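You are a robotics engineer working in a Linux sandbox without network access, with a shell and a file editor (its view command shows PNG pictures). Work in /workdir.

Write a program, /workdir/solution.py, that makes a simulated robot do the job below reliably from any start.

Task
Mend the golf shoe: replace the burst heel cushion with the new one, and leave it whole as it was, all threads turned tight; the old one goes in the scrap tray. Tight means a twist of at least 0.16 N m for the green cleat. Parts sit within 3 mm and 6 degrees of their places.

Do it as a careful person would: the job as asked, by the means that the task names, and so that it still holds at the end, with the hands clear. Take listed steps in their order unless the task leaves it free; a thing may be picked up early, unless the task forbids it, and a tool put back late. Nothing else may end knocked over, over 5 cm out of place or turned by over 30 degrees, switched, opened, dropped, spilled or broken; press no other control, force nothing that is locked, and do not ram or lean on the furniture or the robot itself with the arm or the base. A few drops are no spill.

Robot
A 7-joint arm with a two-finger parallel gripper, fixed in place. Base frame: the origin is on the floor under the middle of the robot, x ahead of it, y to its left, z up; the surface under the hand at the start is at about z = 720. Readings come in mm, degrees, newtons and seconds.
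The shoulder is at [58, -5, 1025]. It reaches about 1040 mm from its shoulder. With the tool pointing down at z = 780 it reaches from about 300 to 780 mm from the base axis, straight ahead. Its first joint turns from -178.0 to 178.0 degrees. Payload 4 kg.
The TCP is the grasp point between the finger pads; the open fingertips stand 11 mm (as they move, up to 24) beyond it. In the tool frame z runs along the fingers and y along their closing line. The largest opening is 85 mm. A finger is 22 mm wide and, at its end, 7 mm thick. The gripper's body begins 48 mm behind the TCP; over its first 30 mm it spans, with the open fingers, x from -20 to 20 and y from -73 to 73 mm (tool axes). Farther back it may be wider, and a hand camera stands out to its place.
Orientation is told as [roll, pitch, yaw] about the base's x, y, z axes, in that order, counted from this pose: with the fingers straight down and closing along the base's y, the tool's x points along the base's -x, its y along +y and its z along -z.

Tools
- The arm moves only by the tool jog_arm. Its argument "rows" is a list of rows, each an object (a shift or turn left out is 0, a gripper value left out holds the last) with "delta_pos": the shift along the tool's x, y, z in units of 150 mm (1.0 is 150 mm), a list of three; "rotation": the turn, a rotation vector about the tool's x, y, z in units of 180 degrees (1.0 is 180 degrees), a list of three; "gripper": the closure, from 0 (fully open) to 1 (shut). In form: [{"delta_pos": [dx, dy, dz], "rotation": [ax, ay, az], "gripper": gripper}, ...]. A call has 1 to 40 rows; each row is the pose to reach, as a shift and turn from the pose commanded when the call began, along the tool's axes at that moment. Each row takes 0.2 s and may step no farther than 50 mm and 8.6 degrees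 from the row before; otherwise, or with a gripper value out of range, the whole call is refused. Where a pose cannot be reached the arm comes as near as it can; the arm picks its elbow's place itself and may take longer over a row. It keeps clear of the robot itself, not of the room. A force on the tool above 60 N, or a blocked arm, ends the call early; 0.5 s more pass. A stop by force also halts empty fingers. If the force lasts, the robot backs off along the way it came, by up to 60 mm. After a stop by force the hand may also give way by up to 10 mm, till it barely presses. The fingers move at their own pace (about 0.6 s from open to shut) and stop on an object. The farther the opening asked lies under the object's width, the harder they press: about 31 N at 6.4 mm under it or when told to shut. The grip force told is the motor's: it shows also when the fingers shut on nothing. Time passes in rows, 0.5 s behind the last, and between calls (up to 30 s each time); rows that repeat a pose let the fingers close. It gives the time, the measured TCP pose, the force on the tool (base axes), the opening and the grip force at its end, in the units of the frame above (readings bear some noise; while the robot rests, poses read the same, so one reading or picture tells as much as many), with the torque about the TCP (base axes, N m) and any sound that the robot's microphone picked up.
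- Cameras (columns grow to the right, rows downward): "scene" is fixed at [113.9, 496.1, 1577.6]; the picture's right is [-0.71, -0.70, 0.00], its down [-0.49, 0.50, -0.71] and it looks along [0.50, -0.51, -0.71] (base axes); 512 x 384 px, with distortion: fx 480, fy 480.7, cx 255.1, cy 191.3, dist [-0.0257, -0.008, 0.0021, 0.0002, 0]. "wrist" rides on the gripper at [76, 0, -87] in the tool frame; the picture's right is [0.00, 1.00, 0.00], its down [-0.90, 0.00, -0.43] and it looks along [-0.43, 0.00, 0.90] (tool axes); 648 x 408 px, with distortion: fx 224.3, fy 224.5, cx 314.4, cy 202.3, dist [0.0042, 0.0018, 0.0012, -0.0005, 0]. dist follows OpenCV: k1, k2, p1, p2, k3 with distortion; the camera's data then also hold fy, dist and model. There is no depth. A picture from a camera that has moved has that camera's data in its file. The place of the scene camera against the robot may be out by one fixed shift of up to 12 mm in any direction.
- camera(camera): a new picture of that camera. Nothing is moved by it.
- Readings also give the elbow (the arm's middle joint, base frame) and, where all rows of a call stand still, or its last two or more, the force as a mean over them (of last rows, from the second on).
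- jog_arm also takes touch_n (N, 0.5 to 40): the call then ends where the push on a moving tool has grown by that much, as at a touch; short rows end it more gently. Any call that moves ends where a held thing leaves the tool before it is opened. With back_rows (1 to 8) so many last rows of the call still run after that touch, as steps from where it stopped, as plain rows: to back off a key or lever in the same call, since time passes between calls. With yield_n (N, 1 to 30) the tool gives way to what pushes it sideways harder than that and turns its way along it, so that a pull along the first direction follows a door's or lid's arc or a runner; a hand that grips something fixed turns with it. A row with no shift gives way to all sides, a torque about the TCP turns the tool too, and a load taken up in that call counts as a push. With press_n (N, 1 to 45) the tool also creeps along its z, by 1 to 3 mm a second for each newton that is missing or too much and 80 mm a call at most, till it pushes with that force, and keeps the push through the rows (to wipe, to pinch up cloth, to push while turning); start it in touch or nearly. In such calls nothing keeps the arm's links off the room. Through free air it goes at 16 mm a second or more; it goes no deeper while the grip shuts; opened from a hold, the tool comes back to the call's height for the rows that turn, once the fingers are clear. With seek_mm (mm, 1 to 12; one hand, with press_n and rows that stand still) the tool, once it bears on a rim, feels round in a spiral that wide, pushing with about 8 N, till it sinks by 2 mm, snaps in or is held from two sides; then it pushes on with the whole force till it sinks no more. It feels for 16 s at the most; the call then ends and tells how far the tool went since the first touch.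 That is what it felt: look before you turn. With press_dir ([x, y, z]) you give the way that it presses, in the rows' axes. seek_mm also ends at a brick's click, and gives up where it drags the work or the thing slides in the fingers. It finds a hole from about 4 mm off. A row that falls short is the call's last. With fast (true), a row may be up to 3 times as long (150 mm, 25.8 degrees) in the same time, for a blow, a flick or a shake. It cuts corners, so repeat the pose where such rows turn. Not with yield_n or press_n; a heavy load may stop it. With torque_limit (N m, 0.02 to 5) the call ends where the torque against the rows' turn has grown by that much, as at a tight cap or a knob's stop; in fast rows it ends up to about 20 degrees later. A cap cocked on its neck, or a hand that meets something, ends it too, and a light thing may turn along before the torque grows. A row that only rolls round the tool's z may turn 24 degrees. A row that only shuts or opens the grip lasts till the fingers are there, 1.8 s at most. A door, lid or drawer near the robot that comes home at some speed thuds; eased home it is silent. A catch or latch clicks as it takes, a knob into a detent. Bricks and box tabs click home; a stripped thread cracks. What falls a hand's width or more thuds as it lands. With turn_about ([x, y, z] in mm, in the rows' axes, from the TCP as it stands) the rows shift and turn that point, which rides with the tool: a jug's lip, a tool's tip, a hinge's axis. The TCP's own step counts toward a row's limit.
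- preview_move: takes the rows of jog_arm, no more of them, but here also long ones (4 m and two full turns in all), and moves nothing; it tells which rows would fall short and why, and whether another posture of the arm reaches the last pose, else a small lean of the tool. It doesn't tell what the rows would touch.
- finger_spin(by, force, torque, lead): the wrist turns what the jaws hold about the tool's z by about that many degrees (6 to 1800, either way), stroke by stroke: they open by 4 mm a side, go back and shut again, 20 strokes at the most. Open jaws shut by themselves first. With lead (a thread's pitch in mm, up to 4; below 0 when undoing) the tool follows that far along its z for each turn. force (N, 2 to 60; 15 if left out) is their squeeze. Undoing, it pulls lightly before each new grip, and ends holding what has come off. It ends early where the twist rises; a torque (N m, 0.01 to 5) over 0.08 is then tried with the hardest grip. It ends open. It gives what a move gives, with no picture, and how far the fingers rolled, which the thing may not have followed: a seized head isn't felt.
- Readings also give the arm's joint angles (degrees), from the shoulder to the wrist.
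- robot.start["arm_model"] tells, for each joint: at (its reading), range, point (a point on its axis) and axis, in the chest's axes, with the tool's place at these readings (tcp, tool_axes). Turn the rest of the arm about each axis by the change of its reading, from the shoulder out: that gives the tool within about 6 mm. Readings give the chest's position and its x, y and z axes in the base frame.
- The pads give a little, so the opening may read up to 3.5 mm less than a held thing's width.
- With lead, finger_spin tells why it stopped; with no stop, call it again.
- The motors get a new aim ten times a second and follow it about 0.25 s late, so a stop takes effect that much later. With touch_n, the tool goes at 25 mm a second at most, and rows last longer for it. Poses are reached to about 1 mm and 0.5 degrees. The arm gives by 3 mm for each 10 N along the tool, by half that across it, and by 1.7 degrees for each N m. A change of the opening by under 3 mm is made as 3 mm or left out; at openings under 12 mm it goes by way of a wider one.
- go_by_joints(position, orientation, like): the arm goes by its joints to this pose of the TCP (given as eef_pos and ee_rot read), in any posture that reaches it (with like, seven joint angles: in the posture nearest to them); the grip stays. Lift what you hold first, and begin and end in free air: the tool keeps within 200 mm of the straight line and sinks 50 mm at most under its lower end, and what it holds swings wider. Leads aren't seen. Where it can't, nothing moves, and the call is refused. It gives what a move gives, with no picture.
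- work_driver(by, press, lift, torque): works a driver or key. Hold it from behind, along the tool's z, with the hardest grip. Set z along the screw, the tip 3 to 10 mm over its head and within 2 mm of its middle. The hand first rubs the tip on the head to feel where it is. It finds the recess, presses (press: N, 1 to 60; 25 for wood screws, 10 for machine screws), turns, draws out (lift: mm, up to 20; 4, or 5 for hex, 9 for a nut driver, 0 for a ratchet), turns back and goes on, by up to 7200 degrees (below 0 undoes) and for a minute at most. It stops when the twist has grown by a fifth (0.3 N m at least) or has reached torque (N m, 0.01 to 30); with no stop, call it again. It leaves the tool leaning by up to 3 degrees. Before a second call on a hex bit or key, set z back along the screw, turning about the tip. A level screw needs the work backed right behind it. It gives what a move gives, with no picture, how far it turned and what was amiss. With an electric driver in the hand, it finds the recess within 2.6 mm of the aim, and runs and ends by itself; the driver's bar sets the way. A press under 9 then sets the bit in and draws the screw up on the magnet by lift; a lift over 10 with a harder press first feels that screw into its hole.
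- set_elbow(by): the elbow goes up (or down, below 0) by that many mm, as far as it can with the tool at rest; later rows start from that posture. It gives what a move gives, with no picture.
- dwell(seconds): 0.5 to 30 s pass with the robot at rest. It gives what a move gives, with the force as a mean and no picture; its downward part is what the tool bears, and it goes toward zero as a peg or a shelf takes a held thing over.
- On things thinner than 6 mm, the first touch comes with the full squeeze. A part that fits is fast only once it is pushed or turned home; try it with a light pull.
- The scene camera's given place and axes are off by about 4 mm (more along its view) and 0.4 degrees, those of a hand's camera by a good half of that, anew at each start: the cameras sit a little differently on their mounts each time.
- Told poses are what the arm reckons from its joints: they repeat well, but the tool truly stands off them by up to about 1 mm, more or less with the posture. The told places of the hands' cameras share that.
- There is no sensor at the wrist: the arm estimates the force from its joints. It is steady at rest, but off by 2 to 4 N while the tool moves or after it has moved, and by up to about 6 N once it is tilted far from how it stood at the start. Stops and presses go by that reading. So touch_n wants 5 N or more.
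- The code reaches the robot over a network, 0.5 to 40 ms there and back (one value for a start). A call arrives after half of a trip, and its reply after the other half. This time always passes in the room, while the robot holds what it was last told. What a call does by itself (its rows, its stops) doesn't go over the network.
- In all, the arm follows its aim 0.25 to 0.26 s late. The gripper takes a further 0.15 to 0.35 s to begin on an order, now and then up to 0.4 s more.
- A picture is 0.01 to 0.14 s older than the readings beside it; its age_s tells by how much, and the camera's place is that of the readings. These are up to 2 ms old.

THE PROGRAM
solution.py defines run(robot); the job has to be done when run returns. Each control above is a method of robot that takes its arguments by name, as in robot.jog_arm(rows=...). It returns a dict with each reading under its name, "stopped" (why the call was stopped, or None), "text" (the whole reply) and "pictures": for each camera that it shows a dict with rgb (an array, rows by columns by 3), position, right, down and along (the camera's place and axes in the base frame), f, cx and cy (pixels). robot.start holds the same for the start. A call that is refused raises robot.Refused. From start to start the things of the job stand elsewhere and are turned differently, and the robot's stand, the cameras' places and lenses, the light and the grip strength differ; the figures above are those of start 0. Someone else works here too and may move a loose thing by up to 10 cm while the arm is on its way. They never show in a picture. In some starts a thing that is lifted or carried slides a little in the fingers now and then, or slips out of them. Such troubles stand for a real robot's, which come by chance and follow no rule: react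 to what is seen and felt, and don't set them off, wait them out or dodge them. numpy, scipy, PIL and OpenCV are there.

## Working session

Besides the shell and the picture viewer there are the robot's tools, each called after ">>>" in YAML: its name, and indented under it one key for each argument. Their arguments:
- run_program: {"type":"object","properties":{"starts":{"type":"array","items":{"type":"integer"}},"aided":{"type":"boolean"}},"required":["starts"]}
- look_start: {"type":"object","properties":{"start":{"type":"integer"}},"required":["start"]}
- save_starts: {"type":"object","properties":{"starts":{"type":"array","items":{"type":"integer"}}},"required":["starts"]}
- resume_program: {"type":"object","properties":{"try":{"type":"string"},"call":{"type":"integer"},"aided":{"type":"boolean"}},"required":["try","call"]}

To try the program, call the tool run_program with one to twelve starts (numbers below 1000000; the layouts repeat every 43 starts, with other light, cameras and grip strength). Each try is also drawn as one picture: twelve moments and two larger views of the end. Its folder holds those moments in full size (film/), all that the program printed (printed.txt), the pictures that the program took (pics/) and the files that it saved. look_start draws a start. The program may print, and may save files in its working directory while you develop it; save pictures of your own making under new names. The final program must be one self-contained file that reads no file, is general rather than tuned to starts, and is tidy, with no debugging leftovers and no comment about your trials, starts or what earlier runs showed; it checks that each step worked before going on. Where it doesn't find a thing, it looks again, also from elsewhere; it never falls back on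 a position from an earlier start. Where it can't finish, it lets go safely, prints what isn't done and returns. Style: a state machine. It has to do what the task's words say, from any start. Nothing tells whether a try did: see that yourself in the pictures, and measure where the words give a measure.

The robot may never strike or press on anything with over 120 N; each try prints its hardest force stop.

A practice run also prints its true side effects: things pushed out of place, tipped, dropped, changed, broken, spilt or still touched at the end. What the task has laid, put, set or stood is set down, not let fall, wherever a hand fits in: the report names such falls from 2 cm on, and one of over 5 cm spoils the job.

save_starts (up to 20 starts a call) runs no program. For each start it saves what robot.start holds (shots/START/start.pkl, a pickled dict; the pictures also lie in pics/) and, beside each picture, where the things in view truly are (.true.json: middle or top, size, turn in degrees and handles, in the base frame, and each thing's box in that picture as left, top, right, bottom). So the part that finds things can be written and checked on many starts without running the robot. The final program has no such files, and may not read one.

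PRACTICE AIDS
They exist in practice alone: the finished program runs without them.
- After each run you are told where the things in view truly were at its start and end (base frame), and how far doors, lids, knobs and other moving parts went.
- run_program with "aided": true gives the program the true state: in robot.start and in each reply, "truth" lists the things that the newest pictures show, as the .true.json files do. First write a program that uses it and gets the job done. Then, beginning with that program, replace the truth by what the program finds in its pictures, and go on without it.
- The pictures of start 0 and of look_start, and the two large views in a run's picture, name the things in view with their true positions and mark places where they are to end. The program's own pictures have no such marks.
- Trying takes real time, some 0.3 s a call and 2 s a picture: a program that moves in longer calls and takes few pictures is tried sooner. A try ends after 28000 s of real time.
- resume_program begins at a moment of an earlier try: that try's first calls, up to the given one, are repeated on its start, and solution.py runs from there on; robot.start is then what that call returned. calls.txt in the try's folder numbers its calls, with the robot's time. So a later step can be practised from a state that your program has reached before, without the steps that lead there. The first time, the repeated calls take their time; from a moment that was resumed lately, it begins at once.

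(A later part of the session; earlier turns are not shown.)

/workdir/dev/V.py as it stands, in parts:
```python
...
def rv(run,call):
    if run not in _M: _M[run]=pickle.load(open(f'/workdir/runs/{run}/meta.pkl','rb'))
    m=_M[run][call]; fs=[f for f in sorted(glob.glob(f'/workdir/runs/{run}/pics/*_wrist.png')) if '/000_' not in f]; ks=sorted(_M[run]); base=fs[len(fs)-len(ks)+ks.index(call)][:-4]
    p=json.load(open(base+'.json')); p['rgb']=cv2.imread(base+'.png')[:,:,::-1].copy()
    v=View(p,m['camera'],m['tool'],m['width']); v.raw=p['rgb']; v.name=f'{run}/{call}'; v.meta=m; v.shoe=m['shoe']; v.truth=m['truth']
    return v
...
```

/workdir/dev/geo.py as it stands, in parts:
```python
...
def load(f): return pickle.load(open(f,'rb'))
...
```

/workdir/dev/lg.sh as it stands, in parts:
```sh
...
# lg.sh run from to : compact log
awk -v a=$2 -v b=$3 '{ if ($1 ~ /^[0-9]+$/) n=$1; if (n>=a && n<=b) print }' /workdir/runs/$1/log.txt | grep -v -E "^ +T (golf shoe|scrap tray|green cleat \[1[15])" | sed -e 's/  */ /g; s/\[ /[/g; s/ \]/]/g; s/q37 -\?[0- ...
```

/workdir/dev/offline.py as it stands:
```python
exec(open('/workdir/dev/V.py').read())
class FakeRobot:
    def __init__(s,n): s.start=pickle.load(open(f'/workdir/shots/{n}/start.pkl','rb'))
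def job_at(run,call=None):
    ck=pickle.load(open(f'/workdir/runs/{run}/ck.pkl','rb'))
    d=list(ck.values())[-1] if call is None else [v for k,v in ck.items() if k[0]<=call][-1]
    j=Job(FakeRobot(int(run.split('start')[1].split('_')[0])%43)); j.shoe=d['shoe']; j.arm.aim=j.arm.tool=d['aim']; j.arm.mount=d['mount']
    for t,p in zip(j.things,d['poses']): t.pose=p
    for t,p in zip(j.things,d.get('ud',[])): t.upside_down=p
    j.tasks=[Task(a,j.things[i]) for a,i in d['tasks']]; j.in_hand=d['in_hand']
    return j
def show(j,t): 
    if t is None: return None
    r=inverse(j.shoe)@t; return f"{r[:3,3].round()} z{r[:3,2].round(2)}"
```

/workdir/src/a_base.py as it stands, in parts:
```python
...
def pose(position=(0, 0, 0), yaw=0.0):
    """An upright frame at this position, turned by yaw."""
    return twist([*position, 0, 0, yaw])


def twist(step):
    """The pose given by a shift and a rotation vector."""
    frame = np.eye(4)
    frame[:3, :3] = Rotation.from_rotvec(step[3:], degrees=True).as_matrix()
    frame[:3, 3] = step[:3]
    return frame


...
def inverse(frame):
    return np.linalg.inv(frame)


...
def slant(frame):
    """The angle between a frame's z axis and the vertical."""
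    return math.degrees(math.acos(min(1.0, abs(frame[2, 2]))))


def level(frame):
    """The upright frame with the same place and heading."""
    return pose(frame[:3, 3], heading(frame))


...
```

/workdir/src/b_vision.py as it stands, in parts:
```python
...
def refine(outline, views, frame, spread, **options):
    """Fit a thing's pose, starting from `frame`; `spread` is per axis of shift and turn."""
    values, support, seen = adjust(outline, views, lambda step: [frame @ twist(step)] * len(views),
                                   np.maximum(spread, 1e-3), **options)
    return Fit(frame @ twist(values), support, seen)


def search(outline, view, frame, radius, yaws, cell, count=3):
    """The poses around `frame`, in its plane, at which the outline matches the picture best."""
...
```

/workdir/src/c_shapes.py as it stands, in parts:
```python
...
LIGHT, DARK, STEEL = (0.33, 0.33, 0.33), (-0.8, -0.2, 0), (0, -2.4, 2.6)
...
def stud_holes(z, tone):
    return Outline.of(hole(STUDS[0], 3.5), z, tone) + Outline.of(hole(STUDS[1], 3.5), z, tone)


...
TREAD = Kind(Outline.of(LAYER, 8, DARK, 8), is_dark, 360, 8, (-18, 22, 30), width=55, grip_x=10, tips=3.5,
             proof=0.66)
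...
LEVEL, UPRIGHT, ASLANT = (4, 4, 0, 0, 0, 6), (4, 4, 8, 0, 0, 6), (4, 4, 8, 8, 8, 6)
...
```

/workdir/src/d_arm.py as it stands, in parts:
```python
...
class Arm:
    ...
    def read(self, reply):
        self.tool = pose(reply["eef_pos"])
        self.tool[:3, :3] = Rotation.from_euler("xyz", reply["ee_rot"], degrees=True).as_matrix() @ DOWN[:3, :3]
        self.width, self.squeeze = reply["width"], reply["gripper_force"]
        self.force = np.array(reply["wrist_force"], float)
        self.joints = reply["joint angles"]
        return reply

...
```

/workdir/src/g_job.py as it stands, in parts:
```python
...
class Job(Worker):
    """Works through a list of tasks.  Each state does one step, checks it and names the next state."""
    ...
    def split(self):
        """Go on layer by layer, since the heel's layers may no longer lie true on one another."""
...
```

```bash
cd /workdir && n=$(grep -n -m1 '^== drag' runs/027_start8/log.txt | cut -d: -f1); tail -n +$((n-8)) runs/027_start8/log.txt | grep -v -E '^ +T (golf|scrap|green|new|burst|grey|black)|picture$' | sed 's/  */ /g; s/q37 -\?[0-9]* //' | cut -c1-200 | head -42; grep 'T orange' runs/027_start8/log.txt | uniq | sed 's/  */ /g'
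```

```text
164 410s jog 4 [ 553. -121.5 974.8] [-0.1 0. 89.9] F [1. 0.7 0.3] w 85.1 0.1 -65 
 spot r260 n1 A [ 52.94 -84.44 -122.49 -2.87 -0.01 -2.1 ] sup 0.89 seen 1.00
 spot r260 n1 A [ 53.55 -84.47 -121.12 -0.5 -1.4 -2.41] sup 0.90 seen 1.00
166 412s jog 3 [599.3 -25.6 975.1] [ 0. 0.2 89.9] F [1.3 0.5 0.9] w 85.1 0.2 -77 
 spot r25 n2 A [ 53.43 -84.53 -121.86 -2.71 0.74 -2.02] sup 0.91 seen 1.00
== approach the heel wedge (call 167, real 956)
== drag the heel wedge (call 167, real 956)
 T orange heel wedge [ 53.4 -83.3 -113.2] -92.0 19
168 416s jog 20 [604.9 -97. 965.4] [ 0. 40.1 177.8] F [1.4 0.8 1. ] w 0.0 28.1 9 
169 419s jog 7 [605.4 -96.5 809.2] [ -0.1 40. 177.7] F [0. 1.2 0.4] w 0.0 27.1 11 
170 422s jog 19 {'touch_n': 6.0} [604.6 -96.4 783.4] [ -0.1 40. 177.7] F [-0.5 1.3 2.9] w 0.0 26.9 12 stopped in row 11: TOUCH
171 426s jog 16 {'press_n': 7, 'press_dir': [-0.6427876096865394, 0.0013369990961143267, 0.7660432763668659]} [549.4 -61.2 763.6] [ -0.1 40. 177.7] F [ 0.4 0.3 -0.1] w 0.0 27.6 12 
172 427s jog 2 [549.3 -61.1 788.6] [ -0.1 40. 177.7] F [ 1.3 0.5 -0.5] w 0.0 27.3 12 
== locate the heel wedge (call 172, real 979)
 T orange heel wedge [ 53.4 -83.3 -113.2] -93.0 19
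173 429s jog 6 [548.5 -60.9 965.4] [ -0.1 40. 177.7] F [ 1.2 0.6 -0.6] w 0.0 27.2 6 
174 434s jog 20 [598.2 -94.7 974.4] [ 0. 0.1 90.1] F [0.6 1.7 0.2] w 0.0 27.5 -68 
 spot r260 n1 A [ 53.4 -83.62 -123.21 4.76 -0.61 -2.77] sup 1.00 seen 1.00
 spot r260 n1 A [ 53.44 -83.31 -122.91 7.05 -0.29 -2.94] sup 1.00 seen 1.00
176 435s jog 2 [599. -25.9 974.4] [-0.1 0.2 89.9] F [ 0.7 -0.4 0.8] w 0.0 27.7 -76 
 spot r25 n2 A [ 53.66 -83.43 -122.06 7.12 2.04 -3.25] sup 1.00 seen 1.00
== approach the heel wedge (call 177, real 991)
== drag the heel wedge (call 177, real 991)
 T orange heel wedge [ 53.4 -83.3 -113.2] -93.0 19
178 440s jog 20 [605.5 -95.8 965.4] [ 0.1 39.8 176.8] F [1. 2.7 2.1] w 0.0 27.4 8 
179 443s jog 7 [606.6 -96.7 809. ] [ 0. 39.9 176.7] F [-0.7 0.6 1.4] w 0.0 27.5 10 
180 446s jog 19 {'touch_n': 6.0} [605.9 -96.5 784. ] [ 0. 39.8 176.7] F [0.2 1.5 2.4] w 0.0 27.1 10 stopped in row 11: TOUCH
181 449s jog 16 {'press_n': 7, 'press_dir': [-0.6401096994849554, 0.0, 0.7682835235935235]} [551.2 -60.6 763. ] [ 0. 39.9 176.7] F [2.1 1.9 0.7] w 0.0 27.8 10 
182 450s jog 2 [550.7 -60.6 788.4] [ 0. 40.1 176.7] F [ 0.5 2. -0.9] w 0.0 27.9 10 
== locate the heel wedge (call 182, real 1013)
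 T orange heel wedge [ 54.4 -84.3 -113.2] -95.0 18
183 452s jog 6 [550.3 -61.1 965.9] [ 0. 40. 176.7] F [0.6 0.9 0.4] w 0.0 27.3 6 
184 457s jog 20 [682.7 -85.3 965.1] [-0.3 -0.1 90. ] F [ 0.6 1.8 -0.3] w 85.1 0.0 -73 
185 458s jog 1 [682.8 -85.1 965.4] [-0.3 0. 89.9] F [ 0.3 1.1 -0.8] w 85.1 0.0 -73 
 watch_shoe True [683.16 -34.96 860.25] -90.13
187 460s jog 2 [598.9 -95. 975.5] [-0.2 -0.2 90. ] F [1.3 1.7 0. ] w 85.1 0.0 -68 
 spot r260 n1 A [ 54.07 -84.3 -123.28 5.25 1.29 -5.05] sup 1.00 seen 1.00
 spot r260 n1 A [ 54.23 -84.35 -122.72 4.91 0.58 -4.98] sup 1.00 seen 1.00
189 462s jog 2 [598.5 -26.3 974. ] [ 0. -0.1 89.9] F [1.3 1.4 0.8] w 85.1 0.1 -76 
 spot r25 n2 A [ 54.31 -84.11 -122.15 7.07 2.22 -5.32] sup 0.99 seen 1.00
== approach the heel wedge (call 190, real 1029)
== drag the heel wedge (call 190, real 1029)
 T orange heel wedge [0.2 0.9 7.7] -90.0 0
 T orange heel wedge [ 54.5 -84. -113.2] -95.0 20
 T orange heel wedge [ 53.4 -83. -113.2] -92.0 19
 T orange heel wedge [ 53.3 -83.3 -113.2] -92.0 19
 T orange heel wedge [ 53.4 -83.3 -113.2] -92.0 19
 T orange heel wedge [ 53.4 -83.3 -113.2] -93.0 19
 T orange heel wedge [ 54.4 -84.3 -113.2] -95.0 18
 T orange heel wedge [ 54.2 -84. -113.2] -95.0 18
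 T orange heel wedge [ 55.2 -84. -113.2] -98.0 17
 T orange heel wedge [ 55.2 -85. -113.2] -98.0 17
 T orange heel wedge [ 55.4 -85.2 -113.2] -98.0 17
 T orange heel wedge [ 56.4 -85.2 -113.2] -100.0 16
 T orange heel wedge [ 56.2 -85.3 -113.2] -100.0 16
 T orange heel wedge [ 56.5 -85.3 -113.2] -100.0 16
 T orange heel wedge [ 55.5 -86.3 -113.2] -100.0 16
 T orange heel wedge [ 56.5 -86.3 -113.2] -102.0 16
 T orange heel wedge [ 56.3 -86.2 -113.2] -102.0 16
 T orange heel wedge [ 58.3 -86.2 -113.2] -105.0 15
 T orange heel wedge [ 58.3 -87.2 -113.2] -106.0 15
 T orange heel wedge [ 58.5 -87.2 -113.2] -106.0 15
```

```bash
cd /workdir && cat > /tmp/t.py <<'E'
exec(open('/workdir/dev/offline.py').read())
import re,time
j=Job(FakeRobot(0)); LY={'heel wedge':j.layers[0],'shank plate':j.layers[1],'heel tread':j.layers[2]}
data=[]
for f in sorted(glob.glob('runs/027*/log.txt'))+sorted(glob.glob('runs/02[45]*/log.txt')):
    run=f.split('/')[1]; L=open(f).read().split('\n'); st=''; seen={}
    for i,l in enumerate(L):
        if l.startswith('=='): st=l
        m=re.match(r'== (approach|locate) the (heel tread|heel wedge|shank plate)',st)
        if m and 'spot r25 n2 A [' in l:
            p=[float(x) for x in re.search(r'\[(.*?)\]',l).group(1).split()]
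            cs=[int(x.split()[0]) for x in L[max(0,i-9):i] if x.endswith('picture')][-2:]
            if len(cs)<2: continue
            t=[t for t in rv(run,cs[1]).truth or [] if m.group(2) in t['name'] and 'tilt' in t]
            if not t: continue
            key=(m.group(1),m.group(2),round(t[0]['tilt']/6))
            if seen.setdefault(key,0)<1: seen[key]+=1; data.append((run,m.group(1),m.group(2),cs,p,t[0]['tilt']))
pickle.dump(data,open('/tmp/layers.pkl','wb')); print(len(data))
res=[]
for run,st,name,cs,p,tilt in data:
    vs=[rv(run,c) for c in cs]; fr=vs[-1].shoe@twist(p); layer=LY[name]; out=[]
    for kind in (layer.face,layer.back):
        o=kind.outline+stud_holes(kind.height,LIGHT if layer.face is TREAD else kind.tone)
        mid=pose((0,0,kind.height/2))
        starts=[fr]+[level(fr)@mid@twist([0,0,0,r,0,0])@inverse(mid) for r in (-22,22)]
        out.append([refine(o,vs,s,ASLANT) for s in starts])
    res.append((run,st,name,cs,tilt,slant(fr),[[(f.support,slant(f.pose)) for f in fs] for fs in out]))
pickle.dump(res,open('/tmp/res.pkl','wb'))
E
time python3 /tmp/t.py; cat > /tmp/r.py <<'E'
import pickle,collections
res=pickle.load(open('/tmp/res.pkl','rb')); C=collections.defaultdict(collections.Counter)
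for run,st,name,cs,tilt,s0,o in res:
    ud=tilt>90; t=min(tilt,180-tilt); f,b=max(o[0]),max(o[1]); d=b[0]>f[0]+0.03; best=b if d else f
    d1=o[1][0][0]>o[0][0][0]+0.03
    c=C[st,name]; c['n']+=1; c['face_multi']+=d!=ud; c['face_single']+=d1!=ud; c['tilt_multi']+=abs(best[1]-t)>6; c['tilt_old']+=abs(s0-t)>6
    if d!=ud or abs(best[1]-t)>6: print(run,st[:3],name,cs[1],'true',tilt,f'old {s0:.0f}',' | '.join(' '.join(f'{a:.2f}@{s:.0f}' for a,s in x) for x in o))
for k,c in sorted(C.items()): print(k,dict(c))
E
python3 /tmp/r.py
```

```text
105
027_start10 loc heel wedge 273 true 175 old 28 0.69@28 0.61@21 0.65@24 | 0.69@27 0.62@15 0.67@19
027_start26 app shank plate 308 true 174 old 7 0.49@7 0.29@21 0.27@21 | 0.22@9 0.29@24 0.28@20
027_start26 loc heel tread 445 true 171 old 6 0.68@5 0.70@5 0.66@5 | 0.72@6 0.72@6 0.72@6
027_start28 loc heel wedge 379 true 175 old 9 0.81@5 0.86@17 0.80@8 | 0.86@4 0.89@15 0.87@3
027_start28 loc heel wedge 443 true 180 old 9 0.90@9 0.90@10 0.73@9 | 0.89@7 0.88@8 0.83@9
025_start16 loc heel tread 255 true 0 old 10 0.86@9 0.82@6 0.85@10 | 0.77@8 0.78@4 0.80@10
('approach', 'heel tread') {'n': 16, 'face_multi': 0, 'face_single': 0, 'tilt_multi': 0, 'tilt_old': 0}
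('approach', 'heel wedge') {'n': 23, 'face_multi': 0, 'face_single': 1, 'tilt_multi': 0, 'tilt_old': 1}
('approach', 'shank plate') {'n': 20, 'face_multi': 1, 'face_single': 1, 'tilt_multi': 0, 'tilt_old': 0}
('locate', 'heel tread') {'n': 10, 'face_multi': 1, 'face_single': 0, 'tilt_multi': 1, 'tilt_old': 2}
('locate', 'heel wedge') {'n': 22, 'face_multi': 2, 'face_single': 3, 'tilt_multi': 3, 'tilt_old': 11}
('locate', 'shank plate') {'n': 14, 'face_multi': 0, 'face_single': 0, 'tilt_multi': 0, 'tilt_old': 0}
real	0m11.439s
user	0m10.873s
sys	0m0.472s
```

```bash
cd /workdir; ls; ls bak dev src; wc -l src/*.py; cat src/a_base.py
```

```text
bak
dev
mont.py
pics
runs
shots
solution.py
src
start0
tab.py
bak:
final_026.py
src_016
src_018
src_019
src_020
src_021
src_025
src_026

dev:
V.py
build.py
cal0.pkl
cals.pkl
drop.py
e1.py
e2.py
ed.py
geo.py
hooks.py
lg.sh
lib0.py
mkdrop.py
offline.py
pr.sh
show.py
t1.py
t10.py
t11.py
t2.py
t3.py
t4.py
t5.py
t6.py
t7.py
t8.py
t9.py
u1.py
u2.py
u3.py
u4.py
u5.py
u6.py
w1.py
w2.py
w3.py
w4.py
w5.py
w6.py
w7.py
x1.py
x2.py
x3.py

src:
a_base.py
b_vision.py
c_shapes.py
d_arm.py
e_bench.py
f_worker.py
g_job.py
  103 src/a_base.py
  236 src/b_vision.py
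  216 src/c_shapes.py
  164 src/d_arm.py
  288 src/e_bench.py
  251 src/f_worker.py
  385 src/g_job.py
 1643 total
"""Replace the burst heel cushion of a golf shoe.

The job is a state machine (class Job).  Things are located with the wrist camera, by
fitting their outlines to the edges in its pictures.  Units are mm, degrees and newtons.
A pose is a 4 x 4 matrix.  The shoe's frame lies on the heel seat midway between the two
studs, with x toward the toe; a part's frame lies in the middle of its underside.
"""
import contextlib
import itertools
import math
from collections import Counter, namedtuple
from dataclasses import dataclass, replace
from typing import Callable

import cv2
import numpy as np
from scipy.interpolate import PchipInterpolator
from scipy.optimize import least_squares
from scipy.spatial.transform import Rotation


class Trouble(Exception):
    """A step cannot be finished."""


class Blocked(Exception):
    """The arm has met something, or could not reach its pose."""


class Lost(Exception):
    """The thing that was held has left the fingers."""


# ---------------------------------------------------------------- poses

def pose(position=(0, 0, 0), yaw=0.0):
    """An upright frame at this position, turned by yaw."""
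    return twist([*position, 0, 0, yaw])


def twist(step):
    """The pose given by a shift and a rotation vector."""
    frame = np.eye(4)
    frame[:3, :3] = Rotation.from_rotvec(step[3:], degrees=True).as_matrix()
    frame[:3, 3] = step[:3]
    return frame


def untwist(frame):
    return np.r_[frame[:3, 3], Rotation.from_matrix(frame[:3, :3]).as_rotvec(degrees=True)]


def inverse(frame):
    return np.linalg.inv(frame)


def apply(frame, points):
    return np.asarray(points, float) @ frame[:3, :3].T + frame[:3, 3]


def raised(frame, height):
    return pose((0, 0, height)) @ frame


def wrap(angle, period=360.0):
    return (angle + period / 2) % period - period / 2


def heading(frame):
    """The direction of a frame's x axis, seen from above."""
    return math.degrees(math.atan2(frame[1, 0], frame[0, 0]))


def slant(frame):
    """The angle between a frame's z axis and the vertical."""
    return math.degrees(math.acos(min(1.0, abs(frame[2, 2]))))


def level(frame):
    """The upright frame with the same place and heading."""
    return pose(frame[:3, 3], heading(frame))


def apart(first, second):
    """The distance between two frames, seen from above."""
    return float(np.linalg.norm(first[:2, 3] - second[:2, 3]))


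DOWN = np.diag([-1.0, 1.0, -1.0, 1.0])


def hand_pose(position, yaw, lean=0.0):
    """The tool pointing down; a positive lean moves the wrist toward the camera's side."""
    return pose(position, yaw) @ DOWN @ twist([0, 0, 0, 0, -lean, 0])


def hand_yaw(tool):
    return math.degrees(math.atan2(-tool[0, 1], tool[1, 1]))


def fingertip(width):
    """How far the fingertips stand beyond the TCP at this opening."""
    return math.sqrt(57.15 ** 2 - max(width / 2 - 5, 0) ** 2) - 32.3
```

```bash
cd /workdir; cat src/b_vision.py src/c_shapes.py
```

```text
# ---------------------------------------------------------------- outlines

class Outline:
    """Edge points of a thing with their outward normals.

    `tones` are colour weights under which the inside is the brighter side.  Where a wall
    of height `drops` faces the camera, its foot is the edge that is seen.
    """

    def __init__(self, points, normals, tones, drops):
        self.points, self.normals, self.tones, self.drops = points, normals, tones, drops

    @classmethod
    def of(cls, corners, z, tone, drop=0.0, step=2.0, closed=True):
        """The edges along a counter-clockwise polygon at height z."""
        corners = np.asarray(corners, float)
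        ends = np.roll(corners, -1, axis=0) if closed else corners[1:]
        points, normals = [], []
        for start, end in zip(corners, ends):
            side = end - start
            length = np.linalg.norm(side)
            count = max(1, round(length / step))
            points += [(*(start + side * (i + 0.5) / count), z) for i in range(count)]
            normals += [(side[1] / length, -side[0] / length, 0.0)] * count
        count = len(points)
        return cls(np.array(points), np.array(normals), np.tile(tone, (count, 1)), np.full(count, drop))

    def __add__(self, other):
        return Outline(*(np.concatenate(pair) for pair in zip(self.fields(), other.fields())))

    def fields(self):
        return self.points, self.normals, self.tones, self.drops

    def moved(self, frame):
        return Outline(apply(frame, self.points), self.normals @ frame[:3, :3].T, self.tones, self.drops)

    def where(self, keep):
        return Outline(*(field[keep] for field in self.fields()))


def arc(centre, radius, start=0.0, end=360.0, count=17):
    angles = np.radians(np.linspace(start, end, count))
    return np.c_[np.cos(angles), np.sin(angles)] * radius + centre


def hole(centre, radius):
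    return arc(centre, radius)[:0:-1]


def rounded_box(length, width, radius):
    x, y = length / 2 - radius, width / 2 - radius
    centres = [(x, y), (-x, y), (-x, -y), (x, -y)]
    return np.vstack([arc(centre, radius, 90 * i, 90 * i + 90, 6) for i, centre in enumerate(centres)])


def curve(knots, step=2.0):
    """A smooth line through the knots."""
    knots = np.asarray(knots, float)
    run = np.r_[0, np.cumsum(np.linalg.norm(np.diff(knots, axis=0), axis=1))]
    return PchipInterpolator(run, knots)(np.linspace(0, run[-1], round(run[-1] / step) + 1))


# ---------------------------------------------------------------- pictures

class View:
    """A picture and the pose of its camera; for the wrist camera also the hand's state."""

    def __init__(self, picture, camera, tool=None, width=None):
        self.rgb = cv2.GaussianBlur(picture["rgb"].astype(np.float32), (0, 0), 0.6)
        self.rgb *= 120.0 / max(float(self.rgb[:len(self.rgb) * 2 // 3].mean()), 1.0)
        self.lens = np.array([[picture["f"], 0, picture["cx"]],
                              [0, picture.get("fy", picture["f"]), picture["cy"]], [0, 0, 1.0]])
        self.dist = np.array(picture.get("dist", [0] * 5), float)
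        self.camera, self.tool, self.width = camera, tool, width

    def project(self, local):
        """Pixels of points given in the camera's frame."""
        x, y = np.moveaxis(np.clip(local[..., :2] / np.maximum(local[..., 2:], 1.0), -2, 2), -1, 0)
        k1, k2, p1, p2, k3 = self.dist
        r = x * x + y * y
        gain = 1 + r * (k1 + r * (k2 + r * k3))
        bent = np.stack([x * gain + 2 * p1 * x * y + p2 * (r + 2 * x * x),
                         y * gain + p1 * (r + 2 * y * y) + 2 * p2 * x * y], axis=-1)
        return bent * np.diag(self.lens)[:2] + self.lens[:2, 2]

    def pixels(self, points):
        return self.project(apply(inverse(self.camera), points))

    def on_level(self, pixels, z):
        """Where the rays through these pixels meet the level z."""
        flat = cv2.undistortPoints(np.reshape(pixels, (-1, 1, 2)).astype(float), self.lens, self.dist)[:, 0]
        rays = np.c_[flat, np.ones(len(flat))] @ self.camera[:3, :3].T
        eye = self.camera[:3, 3]
        return eye + rays * ((z - eye[2]) / np.minimum(rays[:, 2:], -0.05))

    def sample(self, pixels):
        pixels = pixels.astype(np.float32)
        return cv2.remap(self.rgb, pixels[..., 0], pixels[..., 1], cv2.INTER_CUBIC, borderMode=cv2.BORDER_REPLICATE)

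    def sees(self, points):
        """Which points are in the picture and not behind the hand."""
        pixels = self.pixels(points)
        seen = np.all((pixels > 4) & (pixels < np.array(self.rgb.shape[1::-1]) - 5), axis=-1)
        if self.tool is None:
            return seen
        eye = apply(inverse(self.tool), self.camera[:3, 3])
        rays = apply(inverse(self.tool), points) - eye
        rays[np.abs(rays) < 1e-6] = 1e-6
        half, tip = self.width / 2, fingertip(self.width)
        front = eye + rays * ((20 - eye[0]) / np.minimum(rays[..., :1], -1e-6))
        y, z = np.abs(front[..., 1]), front[..., 2]
        seen &= z > -50.5
        seen &= (y < 0.7 * half - 1) | (z > tip - 56)
        seen &= (y < 0.8 * half + 4) | (z > tip - 42 - 0.62 * np.maximum(y - 0.8 * half - 18, 0))
        for inner, outer, end in ((half - 1, half + 9, tip + 1), (half + 6, half + 18, tip - 5)):
            for side in (-1, 1):
                box = np.array([[-12, side * inner, tip - 45], [12, side * outer, end]])
                low, high = (box[0] - eye) / rays, (box[1] - eye) / rays
                enter, leave = np.minimum(low, high).max(axis=-1), np.maximum(low, high).min(axis=-1)
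                seen &= (enter > leave) | (enter > 1)
        return seen

    def plan(self, frame, half, cell):
        """The picture laid flat on the frame's plane, and which of its cells are seen."""
        ticks = np.arange(-half, half + 1) * cell
        x, y = np.meshgrid(ticks, ticks)
        points = apply(frame, np.dstack([x, y, np.zeros_like(x)]))
        return self.sample(self.pixels(points)), self.sees(points)

    def blobs(self, test, least=6):
        """The pixels of each patch whose colour passes the test, the largest patch first."""
        _, labels = cv2.connectedComponents(test(*np.moveaxis(self.rgb + 8, -1, 0)).astype(np.uint8))
        areas = np.bincount(labels.ravel())
        return [np.argwhere(labels == label)[:, ::-1] for label in np.argsort(-areas)[:40]
                if label and areas[label] >= least]


Fit = namedtuple("Fit", "pose support seen")


def find_edges(view, outline, frame, reach):
    """Look across the outline, lying at this pose, for the picture's edges.

    Gives the points that are in view, their normals in the picture, the edge's pixels and
    the edge's contrast.
    """
    eye = apply(inverse(frame), view.camera[:3, 3])
    points = outline.points.copy()
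    points[:, 2] -= outline.drops * (np.sum((eye - points) * outline.normals, axis=1) > 0)
    keep = view.sees(apply(frame, points))
    points, normals, tones = points[keep], outline.normals[keep], outline.tones[keep]
    if not len(points):
        return points, np.zeros((0, 2)), np.zeros((0, 2)), np.zeros(0)
    pixels = view.pixels(apply(frame, points))
    along = view.pixels(apply(frame, points + 0.1 * np.cross(normals, [0, 0, 1]))) - pixels
    across = along[:, ::-1] * [1, -1] / (np.linalg.norm(along, axis=1, keepdims=True) + 1e-9)
    outward = view.pixels(apply(frame, points + 0.1 * normals)) - pixels
    across *= np.sign(np.sum(across * outward, axis=1, keepdims=True))
    steps = np.arange(-reach - 1.5, reach + 1.6, 0.5)
    colours = view.sample(pixels[:, None] + steps[:, None] * across[:, None])
    profile = np.einsum("nsc,nc->ns", colours, tones)
    fall = profile[:, :-4] - profile[:, 4:]
    middle = fall[:, 1:-1]
    peaks = (middle >= fall[:, :-2]) & (middle >= fall[:, 2:]) & (middle > 0)
    merit = peaks * np.sqrt(np.maximum(middle, 0)) * np.exp(-0.5 * (steps[3:-3] / reach) ** 2)
    rows, best = np.arange(len(points)), merit.argmax(axis=1) + 1
    before, peak, after = fall[rows, best - 1], fall[rows, best], fall[rows, best + 1]
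    offset = steps[best + 2] + 0.25 * np.clip((after - before) / np.maximum(2 * peak - before - after, 1e-6), -1, 1)
    return points, across, pixels + offset[:, None] * across, peak * (merit.max(axis=1) > 0)


def adjust(outline, views, place, spread, reaches=(4, 3, 2, 2, 1.5)):
    """Fit the parameters of `place`, which gives the outline's pose in each view.

    `spread` says how far each parameter may stand from zero.  Gives the parameters, the
    share of the outline in view that lies on edges, and the share that is in view.
    """
    spread = np.asarray(spread, float)
    values = np.zeros(len(spread))
    for reach in reaches:
        edges = [find_edges(view, outline, frame, reach) for view, frame in zip(views, place(values))]
        contrast = np.concatenate([edge[3] for edge in edges])
        if len(contrast) < 12:
            return values, 0.0, 0.0

        def misses(trial):
            return np.concatenate([np.sum((view.pixels(apply(frame, points)) - pixels) * across, axis=1)
                                   for view, frame, (points, across, pixels, _) in zip(views, place(trial), edges)])

        miss = misses(values)
        slopes = np.array([(misses(values + 0.01 * unit) - miss) / 0.01 for unit in np.eye(len(values))]).T
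        change = np.zeros(len(values))
        for scale in (reach / 2, reach / 3, reach / 4):
            weights = np.clip(contrast / 14, 0, 1) ** 2 / (1 + ((miss + slopes @ change) / scale) ** 2)
            weighted = slopes.T * weights
            change = -np.linalg.solve(weighted @ slopes + np.diag(spread ** -2), weighted @ miss + values / spread ** 2)
        values = values + change
    on_edge = (np.abs(miss + slopes @ change) < 0.8) & (contrast > 5)
    return values, float(on_edge.mean()), len(contrast) / len(outline.points) / len(views)


def refine(outline, views, frame, spread, **options):
    """Fit a thing's pose, starting from `frame`; `spread` is per axis of shift and turn."""
    values, support, seen = adjust(outline, views, lambda step: [frame @ twist(step)] * len(views),
                                   np.maximum(spread, 1e-3), **options)
    return Fit(frame @ twist(values), support, seen)


def search(outline, view, frame, radius, yaws, cell, count=3):
    """The poses around `frame`, in its plane, at which the outline matches the picture best."""
    top = np.median(outline.points[:, 2])
    outline = outline.where(np.abs(outline.points[:, 2] - top) < 1.5)
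    size = int(np.linalg.norm(outline.points[:, :2], axis=1).max() / cell) + 2
    span = int(radius / cell) + 1
    colours, seen = view.plan(frame @ pose((0, 0, top)), span + size, cell)
    tone = cv2.GaussianBlur(colours @ outline.tones[0].astype(np.float32), (0, 0), 0.9)
    slope = -np.dstack([cv2.Sobel(tone, cv2.CV_32F, 1, 0), cv2.Sobel(tone, cv2.CV_32F, 0, 1)]) / 8
    slope *= (seen / (np.linalg.norm(slope, axis=2) + 4))[..., None].astype(np.float32)
    scores = []
    for yaw in yaws:
        turned = outline.moved(pose(yaw=yaw))
        columns, rows = (np.rint(turned.points[:, :2] / cell).astype(int) + size).T
        stencil = np.zeros((2 * size + 1, 2 * size + 1, 2), np.float32)
        np.add.at(stencil, (rows, columns), turned.normals[:, :2])
        scores.append(cv2.matchTemplate(slope, stencil, cv2.TM_CCORR))
    score, turn = np.max(scores, axis=0), np.argmax(scores, axis=0)
    found = []
    for _ in range(count):
        row, column = np.unravel_index(score.argmax(), score.shape)
        if score[row, column] <= 0:
            break
        found.append(frame @ pose(((column - span) * cell, (row - span) * cell, 0), yaws[turn[row, column]]))
        cv2.circle(score, (int(column), int(row)), max(2, size // 3), 0, -1)
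    return found


# ---------------------------------------------------------------- the shoe and its parts

GREEN, BLUE, RED, ORANGE, BROWN = (0, 1, -0.8), (-1, 0, 1), (1, -1, 0), (0.8, 0, -1), (0.7, 0.1, -1)
LIGHT, DARK, STEEL = (0.33, 0.33, 0.33), (-0.8, -0.2, 0), (0, -2.4, 2.6)

STUDS = [(-31.0, 0.0), (31.0, 0.0)]
STUD_TIP = 33.5
CLEAT_SEATS = np.array([(-31, 0, 25), (31, 0, 25), (115.05, -20.9, 14.4), (115.05, 17.1, 14.4), (157.1, -1.8, 14.4)])
POCKET_FLOOR = -5.0
BOARD_LEVEL, TABLE_LEVEL = -131.0, -141.0

HEEL_EDGE = curve([(44, 29.6), (30, 29.1), (15, 28.6), (0, 28.1), (-12, 27.2), (-21.9, 25.4), (-30.9, 21.8),
                   (-38.9, 15.9), (-44.1, 9), (-46.4, 0), (-44.1, -9), (-38.9, -15.9), (-30.9, -21.8),
                   (-21.9, -25.5), (-12, -27.2), (0, -27.6), (15, -27.2), (30, -26.7), (44, -26.3)])
SEAT_EDGE = curve([(76, 39.1), (60, 37.2), (45, 36.1), (30, 35.3), (15, 34.8), (0, 34.3), (-12, 33.5), (-22.2, 31.7),
                   (-32.3, 27.6), (-41.4, 20.3), (-47.3, 11.1), (-49.6, 0), (-47.3, -11.1), (-41.4, -20.3),
                   (-32.3, -27.6), (-22.2, -31.7), (-12, -33.3), (0, -33.5), (15, -32.9), (30, -32.2), (45, -32.2),
                   (60.3, -33.6), (76.5, -37.3)])
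LAYER = np.vstack([HEEL_EDGE, [(45.6, -24.7), (45.6, 28)]])
SHANK = np.vstack([LAYER[:-1], [(45.6, -10.7), (89, -10.7), (89, 10.7), (45.6, 10.7)], LAYER[-1:]])
TOOTH = [(8.6, -2.9, 0), (12.2, -1.5, 0), (12.2, 1.5, 0), (8.6, 2.9, 0)]
GEAR = np.vstack([apply(pose(yaw=45 * i), TOOTH)[:, :2] for i in range(8)])


def heel_rim(z, tone, drop=0.0):
    return Outline.of(HEEL_EDGE, z, tone, drop, closed=False)


def breast(z, tone, drop=0.0):
    """The front edge of a heel layer, on either side of the plate's tongue."""
    return (Outline.of([(45.6, -25), (45.6, -14)], z, tone, drop, step=1, closed=False)
            + Outline.of([(45.6, 14), (45.6, 27)], z, tone, drop, step=1, closed=False))


def stud_holes(z, tone):
    return Outline.of(hole(STUDS[0], 3.5), z, tone) + Outline.of(hole(STUDS[1], 3.5), z, tone)


def is_green(r, g, b):
    return (g > 1.4 * b) & (g > r)


def is_blue(r, g, b):
    return (b > 1.4 * r) & (b > 1.1 * g)


def is_brown(r, g, b):
    return (r > 1.45 * b) & (g > 1.2 * b) & (r > g)


def is_red(r, g, b):
    return r > 1.4 * g


def is_orange(r, g, b):
    return (r > 1.3 * g) & (g > 1.25 * b)


def is_grey(r, g, b):
    return (r + g + b > 270) & (b < 1.6 * r) & (r < 1.1 * b)


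def is_dark(r, g, b):
    return (r + g + b < 310) & (b < 1.5 * r) & (r < 1.25 * b)


@dataclass
class Kind:
    """What a sort of thing looks like and how it is gripped."""
    outline: Outline
    colour: Callable            # the test that its top passes
    period: float               # it looks the same after this turn
    height: float
    span: tuple                 # it fills a capsule: (from x, to x, radius)
    width: float = 0.0          # the opening read while it is held
    opening: float = 70.0       # the opening to approach it with
    grip_x: float = 0.0
    tips: float = 3.0           # the fingertips' height over its underside
    turns: tuple = (180, 0)     # the hand's yaws against it that can hold it
    play: tuple = (3, 1, 2, 0.7, 4, 3)      # how far it may shift and turn in the fingers
    rest: float = 0.0           # how far over its place it comes to rest when it is put on
    doubt: float = 2.0          # by how much its height may be misjudged in pictures
    proof: float = 0.55         # the share of its outline that has to lie on edges for a match
    held: Outline = None        # its outline in the hand, where that differs
    edgewise: float = 0.0       # its height on edge, if it can stand so

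    @property
    def tone(self):
        return self.outline.tones[0]

    @property
    def size(self):
        return np.linalg.norm(self.outline.points[:, :2], axis=1).max()


def cushion_kind(tone, colour):
    return Kind(Outline.of(rounded_box(36, 34, 7.5), 14, tone, drop=11, step=1.5), colour, 180, 16, (0, 0, 22),
                width=32.4, opening=46, tips=7, turns=(0, 90, 180, 270), play=(3, 0.1, 0.7, 0.1, 1, 0.1), doubt=5.5,
                edgewise=34)


def overturned(kind, stilt=0.0, **traits):
    """The same heel layer lying on its face, on which a rib may stand out by `stilt`."""
    mirror = pose((0, 0, stilt)) @ np.diag([1, -1, 1, 1])
    return replace(kind, outline=kind.outline.moved(mirror), height=kind.height + stilt, **traits)


CLEAT = Kind(Outline.of(GEAR, 12, GREEN, step=1.5) + Outline.of(hole((0, 0), 3), 12, GREEN), is_green, 45, 12,
             (0, 0, 13), width=22.8, opening=36, tips=2.5, turns=tuple(range(0, 360, 45)),
             play=(3, 0.1, 0.15, 0.1, 1, 10), rest=2.5, doubt=5.5, edgewise=23.5)
HEEL = Kind(heel_rim(25, DARK, 10) + breast(25, DARK, 10), is_dark, 360, 25, (-18, 65, 30), width=57.2, grip_x=10,
            held=heel_rim(25, DARK) + stud_holes(25, LIGHT) + breast(0, ORANGE) + breast(14, BLUE))
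WEDGE = Kind(Outline.of(LAYER, 14, ORANGE, 14), is_orange, 360, 14, (-18, 22, 30), width=57.2, grip_x=10)
TREAD = Kind(Outline.of(LAYER, 8, DARK, 8), is_dark, 360, 8, (-18, 22, 30), width=55, grip_x=10, tips=3.5,
             proof=0.66)
# The plate is held by the rib on its tongue; its x points away from there, so that the camera sees it.
PLATE = Kind(Outline.of(-SHANK, 3, STEEL, 3), is_grey, 360, 3, (-65, 18, 30), width=11.5, opening=24, grip_x=-64,
             tips=5, turns=(180,), play=(3, 1, 0.3, 0.3, 0.3, 3), rest=2)
NEW_CUSHION = cushion_kind(BLUE, is_blue)
OLD_CUSHION = cushion_kind(BROWN, is_brown)
TRAY = Kind(Outline.of(rounded_box(110, 90, 9), 24, RED, drop=22, step=3), is_red, 180, 24, (-14, 14, 52))
TRAY_WALLS = [(pose((0, y, 0)), -50, 50, 2) for y in (-43, 43)] + [(pose((x, 0, 0), 90), -40, 40, 2) for x in (-53, 53)]
TRAY_FLOOR = 4.0

WAIST = (Outline.of(SEAT_EDGE, 0, LIGHT, closed=False)
         + Outline.of([(80.4, 33), (80.4, 14)], 14.4, DARK, 14.4, closed=False)
         + Outline.of([(80.4, -14), (80.4, -33)], 14.4, DARK, 14.4, closed=False))


# How a thing may lie: on a known level, upright on any level, or also aslant.
LEVEL, UPRIGHT, ASLANT = (4, 4, 0, 0, 0, 6), (4, 4, 8, 0, 0, 6), (4, 4, 8, 8, 8, 6)


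def spot(kind, views, around, radius, spread=LEVEL, taken=(), leniency=0.0):
    """The best match for a thing near the pose `around`, or None.

    Matches at the poses in `taken` belong to other things.
    """
    view = views[-1]
    pixel = np.linalg.norm(around[:3, 3] - view.camera[:3, 3]) / view.lens[0, 0]
    cell = max(kind.size / 20, 0.6 * pixel)
    yaws = np.arange(0, kind.period, math.degrees(1.3 * cell / kind.size))
    count = len(taken) + (3 if radius < 100 else 9)
    starts = [around] + search(kind.outline, view, level(around), radius, yaws, cell, count)
    if kind.period == 180:
        starts += [start @ pose(yaw=90) for start in starts]
    reaches = (max(2 * cell / pixel, spread[2], 4), 4, 3, 2, 2, 1.5)
    fits = [refine(kind.outline, views, start, spread, reaches=reaches) for start in starts]
    others = view.pixels(np.reshape([frame[:3, 3] for frame in taken], (-1, 3)))
    fits = [fit for fit in fits if fit.support > kind.proof - leniency and fit.seen > 0.5
            and slant(fit.pose) < 35 and has_colour(kind, view, fit.pose)
            and np.all(np.linalg.norm(others - view.pixels(fit.pose[:3, 3]), axis=1) * pixel > kind.size)]
    return max(fits, key=lambda fit: fit.support * fit.seen ** 0.5, default=None)


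def has_colour(kind, view, frame):
    inside = apply(frame, kind.outline.points * [0.8, 0.8, 1])
    inside = inside[view.sees(inside)]
    return len(inside) > 0 and kind.colour(*(view.sample(view.pixels(inside)[None])[0] + 8).T).mean() > 0.4


def find_cleat_pattern(view, seat_level):
    """The shoe's pose from the pattern of its five cleats, or None."""
    pixels = [blob.mean(axis=0) for blob in view.blobs(is_green)[:20]]
    if len(pixels) < 4:
        return None
    height = seat_level + 28
    spots = view.on_level(pixels, height) @ [1, 1j, 0]
    model = CLEAT_SEATS @ [1, 1j, 0]
    best, least = None, 6.0
    for (i, j), (first, second) in itertools.product([(0, 4), (1, 4), (0, 2)], itertools.permutations(spots, 2)):
        turn = (second - first) / (model[j] - model[i])
        if not 0.8 < abs(turn) < 1.25:
            continue
        origin = first - turn * model[i]
        miss = np.minimum(np.abs((origin + turn * model)[:, None] - spots).min(axis=1), 15).mean()
        if miss < least:
            best, least = (origin, turn), miss
    if best is None:
        return None
    origin, turn = best
    eye = view.camera[:3, 3]
    place = eye + (np.array([origin.real, origin.imag, height]) - eye) / abs(turn)
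    return pose(place - [0, 0, 28], np.angle(turn, deg=True))


def sight_cleats(view, shoe, radius):
    """The pose of each cleat that is seen near its seat, by the seat's number."""
    found = {}
    for number, position in enumerate(CLEAT_SEATS):
        seat = shoe @ pose(position)
        if view.sees(apply(seat, CLEAT.outline.points)).mean() > 0.9:
            fit = spot(CLEAT, [view], seat, radius)
            if fit and fit.support > 0.65:
                found[number] = fit.pose
    return found


def bundle(views, sightings, shoe, spread):
    """The camera's offset on its mount and the shoe's pose that explain all sightings.

    `spread` holds the offset's likely size.  Also gives the typical miss in pixels.
    """
    tops = CLEAT_SEATS + [0, 0, CLEAT.height]
    seen = [(view, tops[number], view.pixels(apply(frame, [0, 0, CLEAT.height])))
            for view, found in zip(views, sightings) for number, frame in found.items()]

    def misses(values):
        placed = shoe @ pose(values[6:9], values[9])
        return np.concatenate([view.project(apply(inverse(view.camera @ twist(values[:6])) @ placed, top)) - pixel
                               for view, top, pixel in seen] + [0.3 * values / spread])

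    values = least_squares(misses, np.zeros(10), loss="soft_l1", f_scale=0.3).x
    return twist(values[:6]), shoe @ pose(values[6:9], values[9]), float(np.median(np.abs(misses(values)[:-10])))
```

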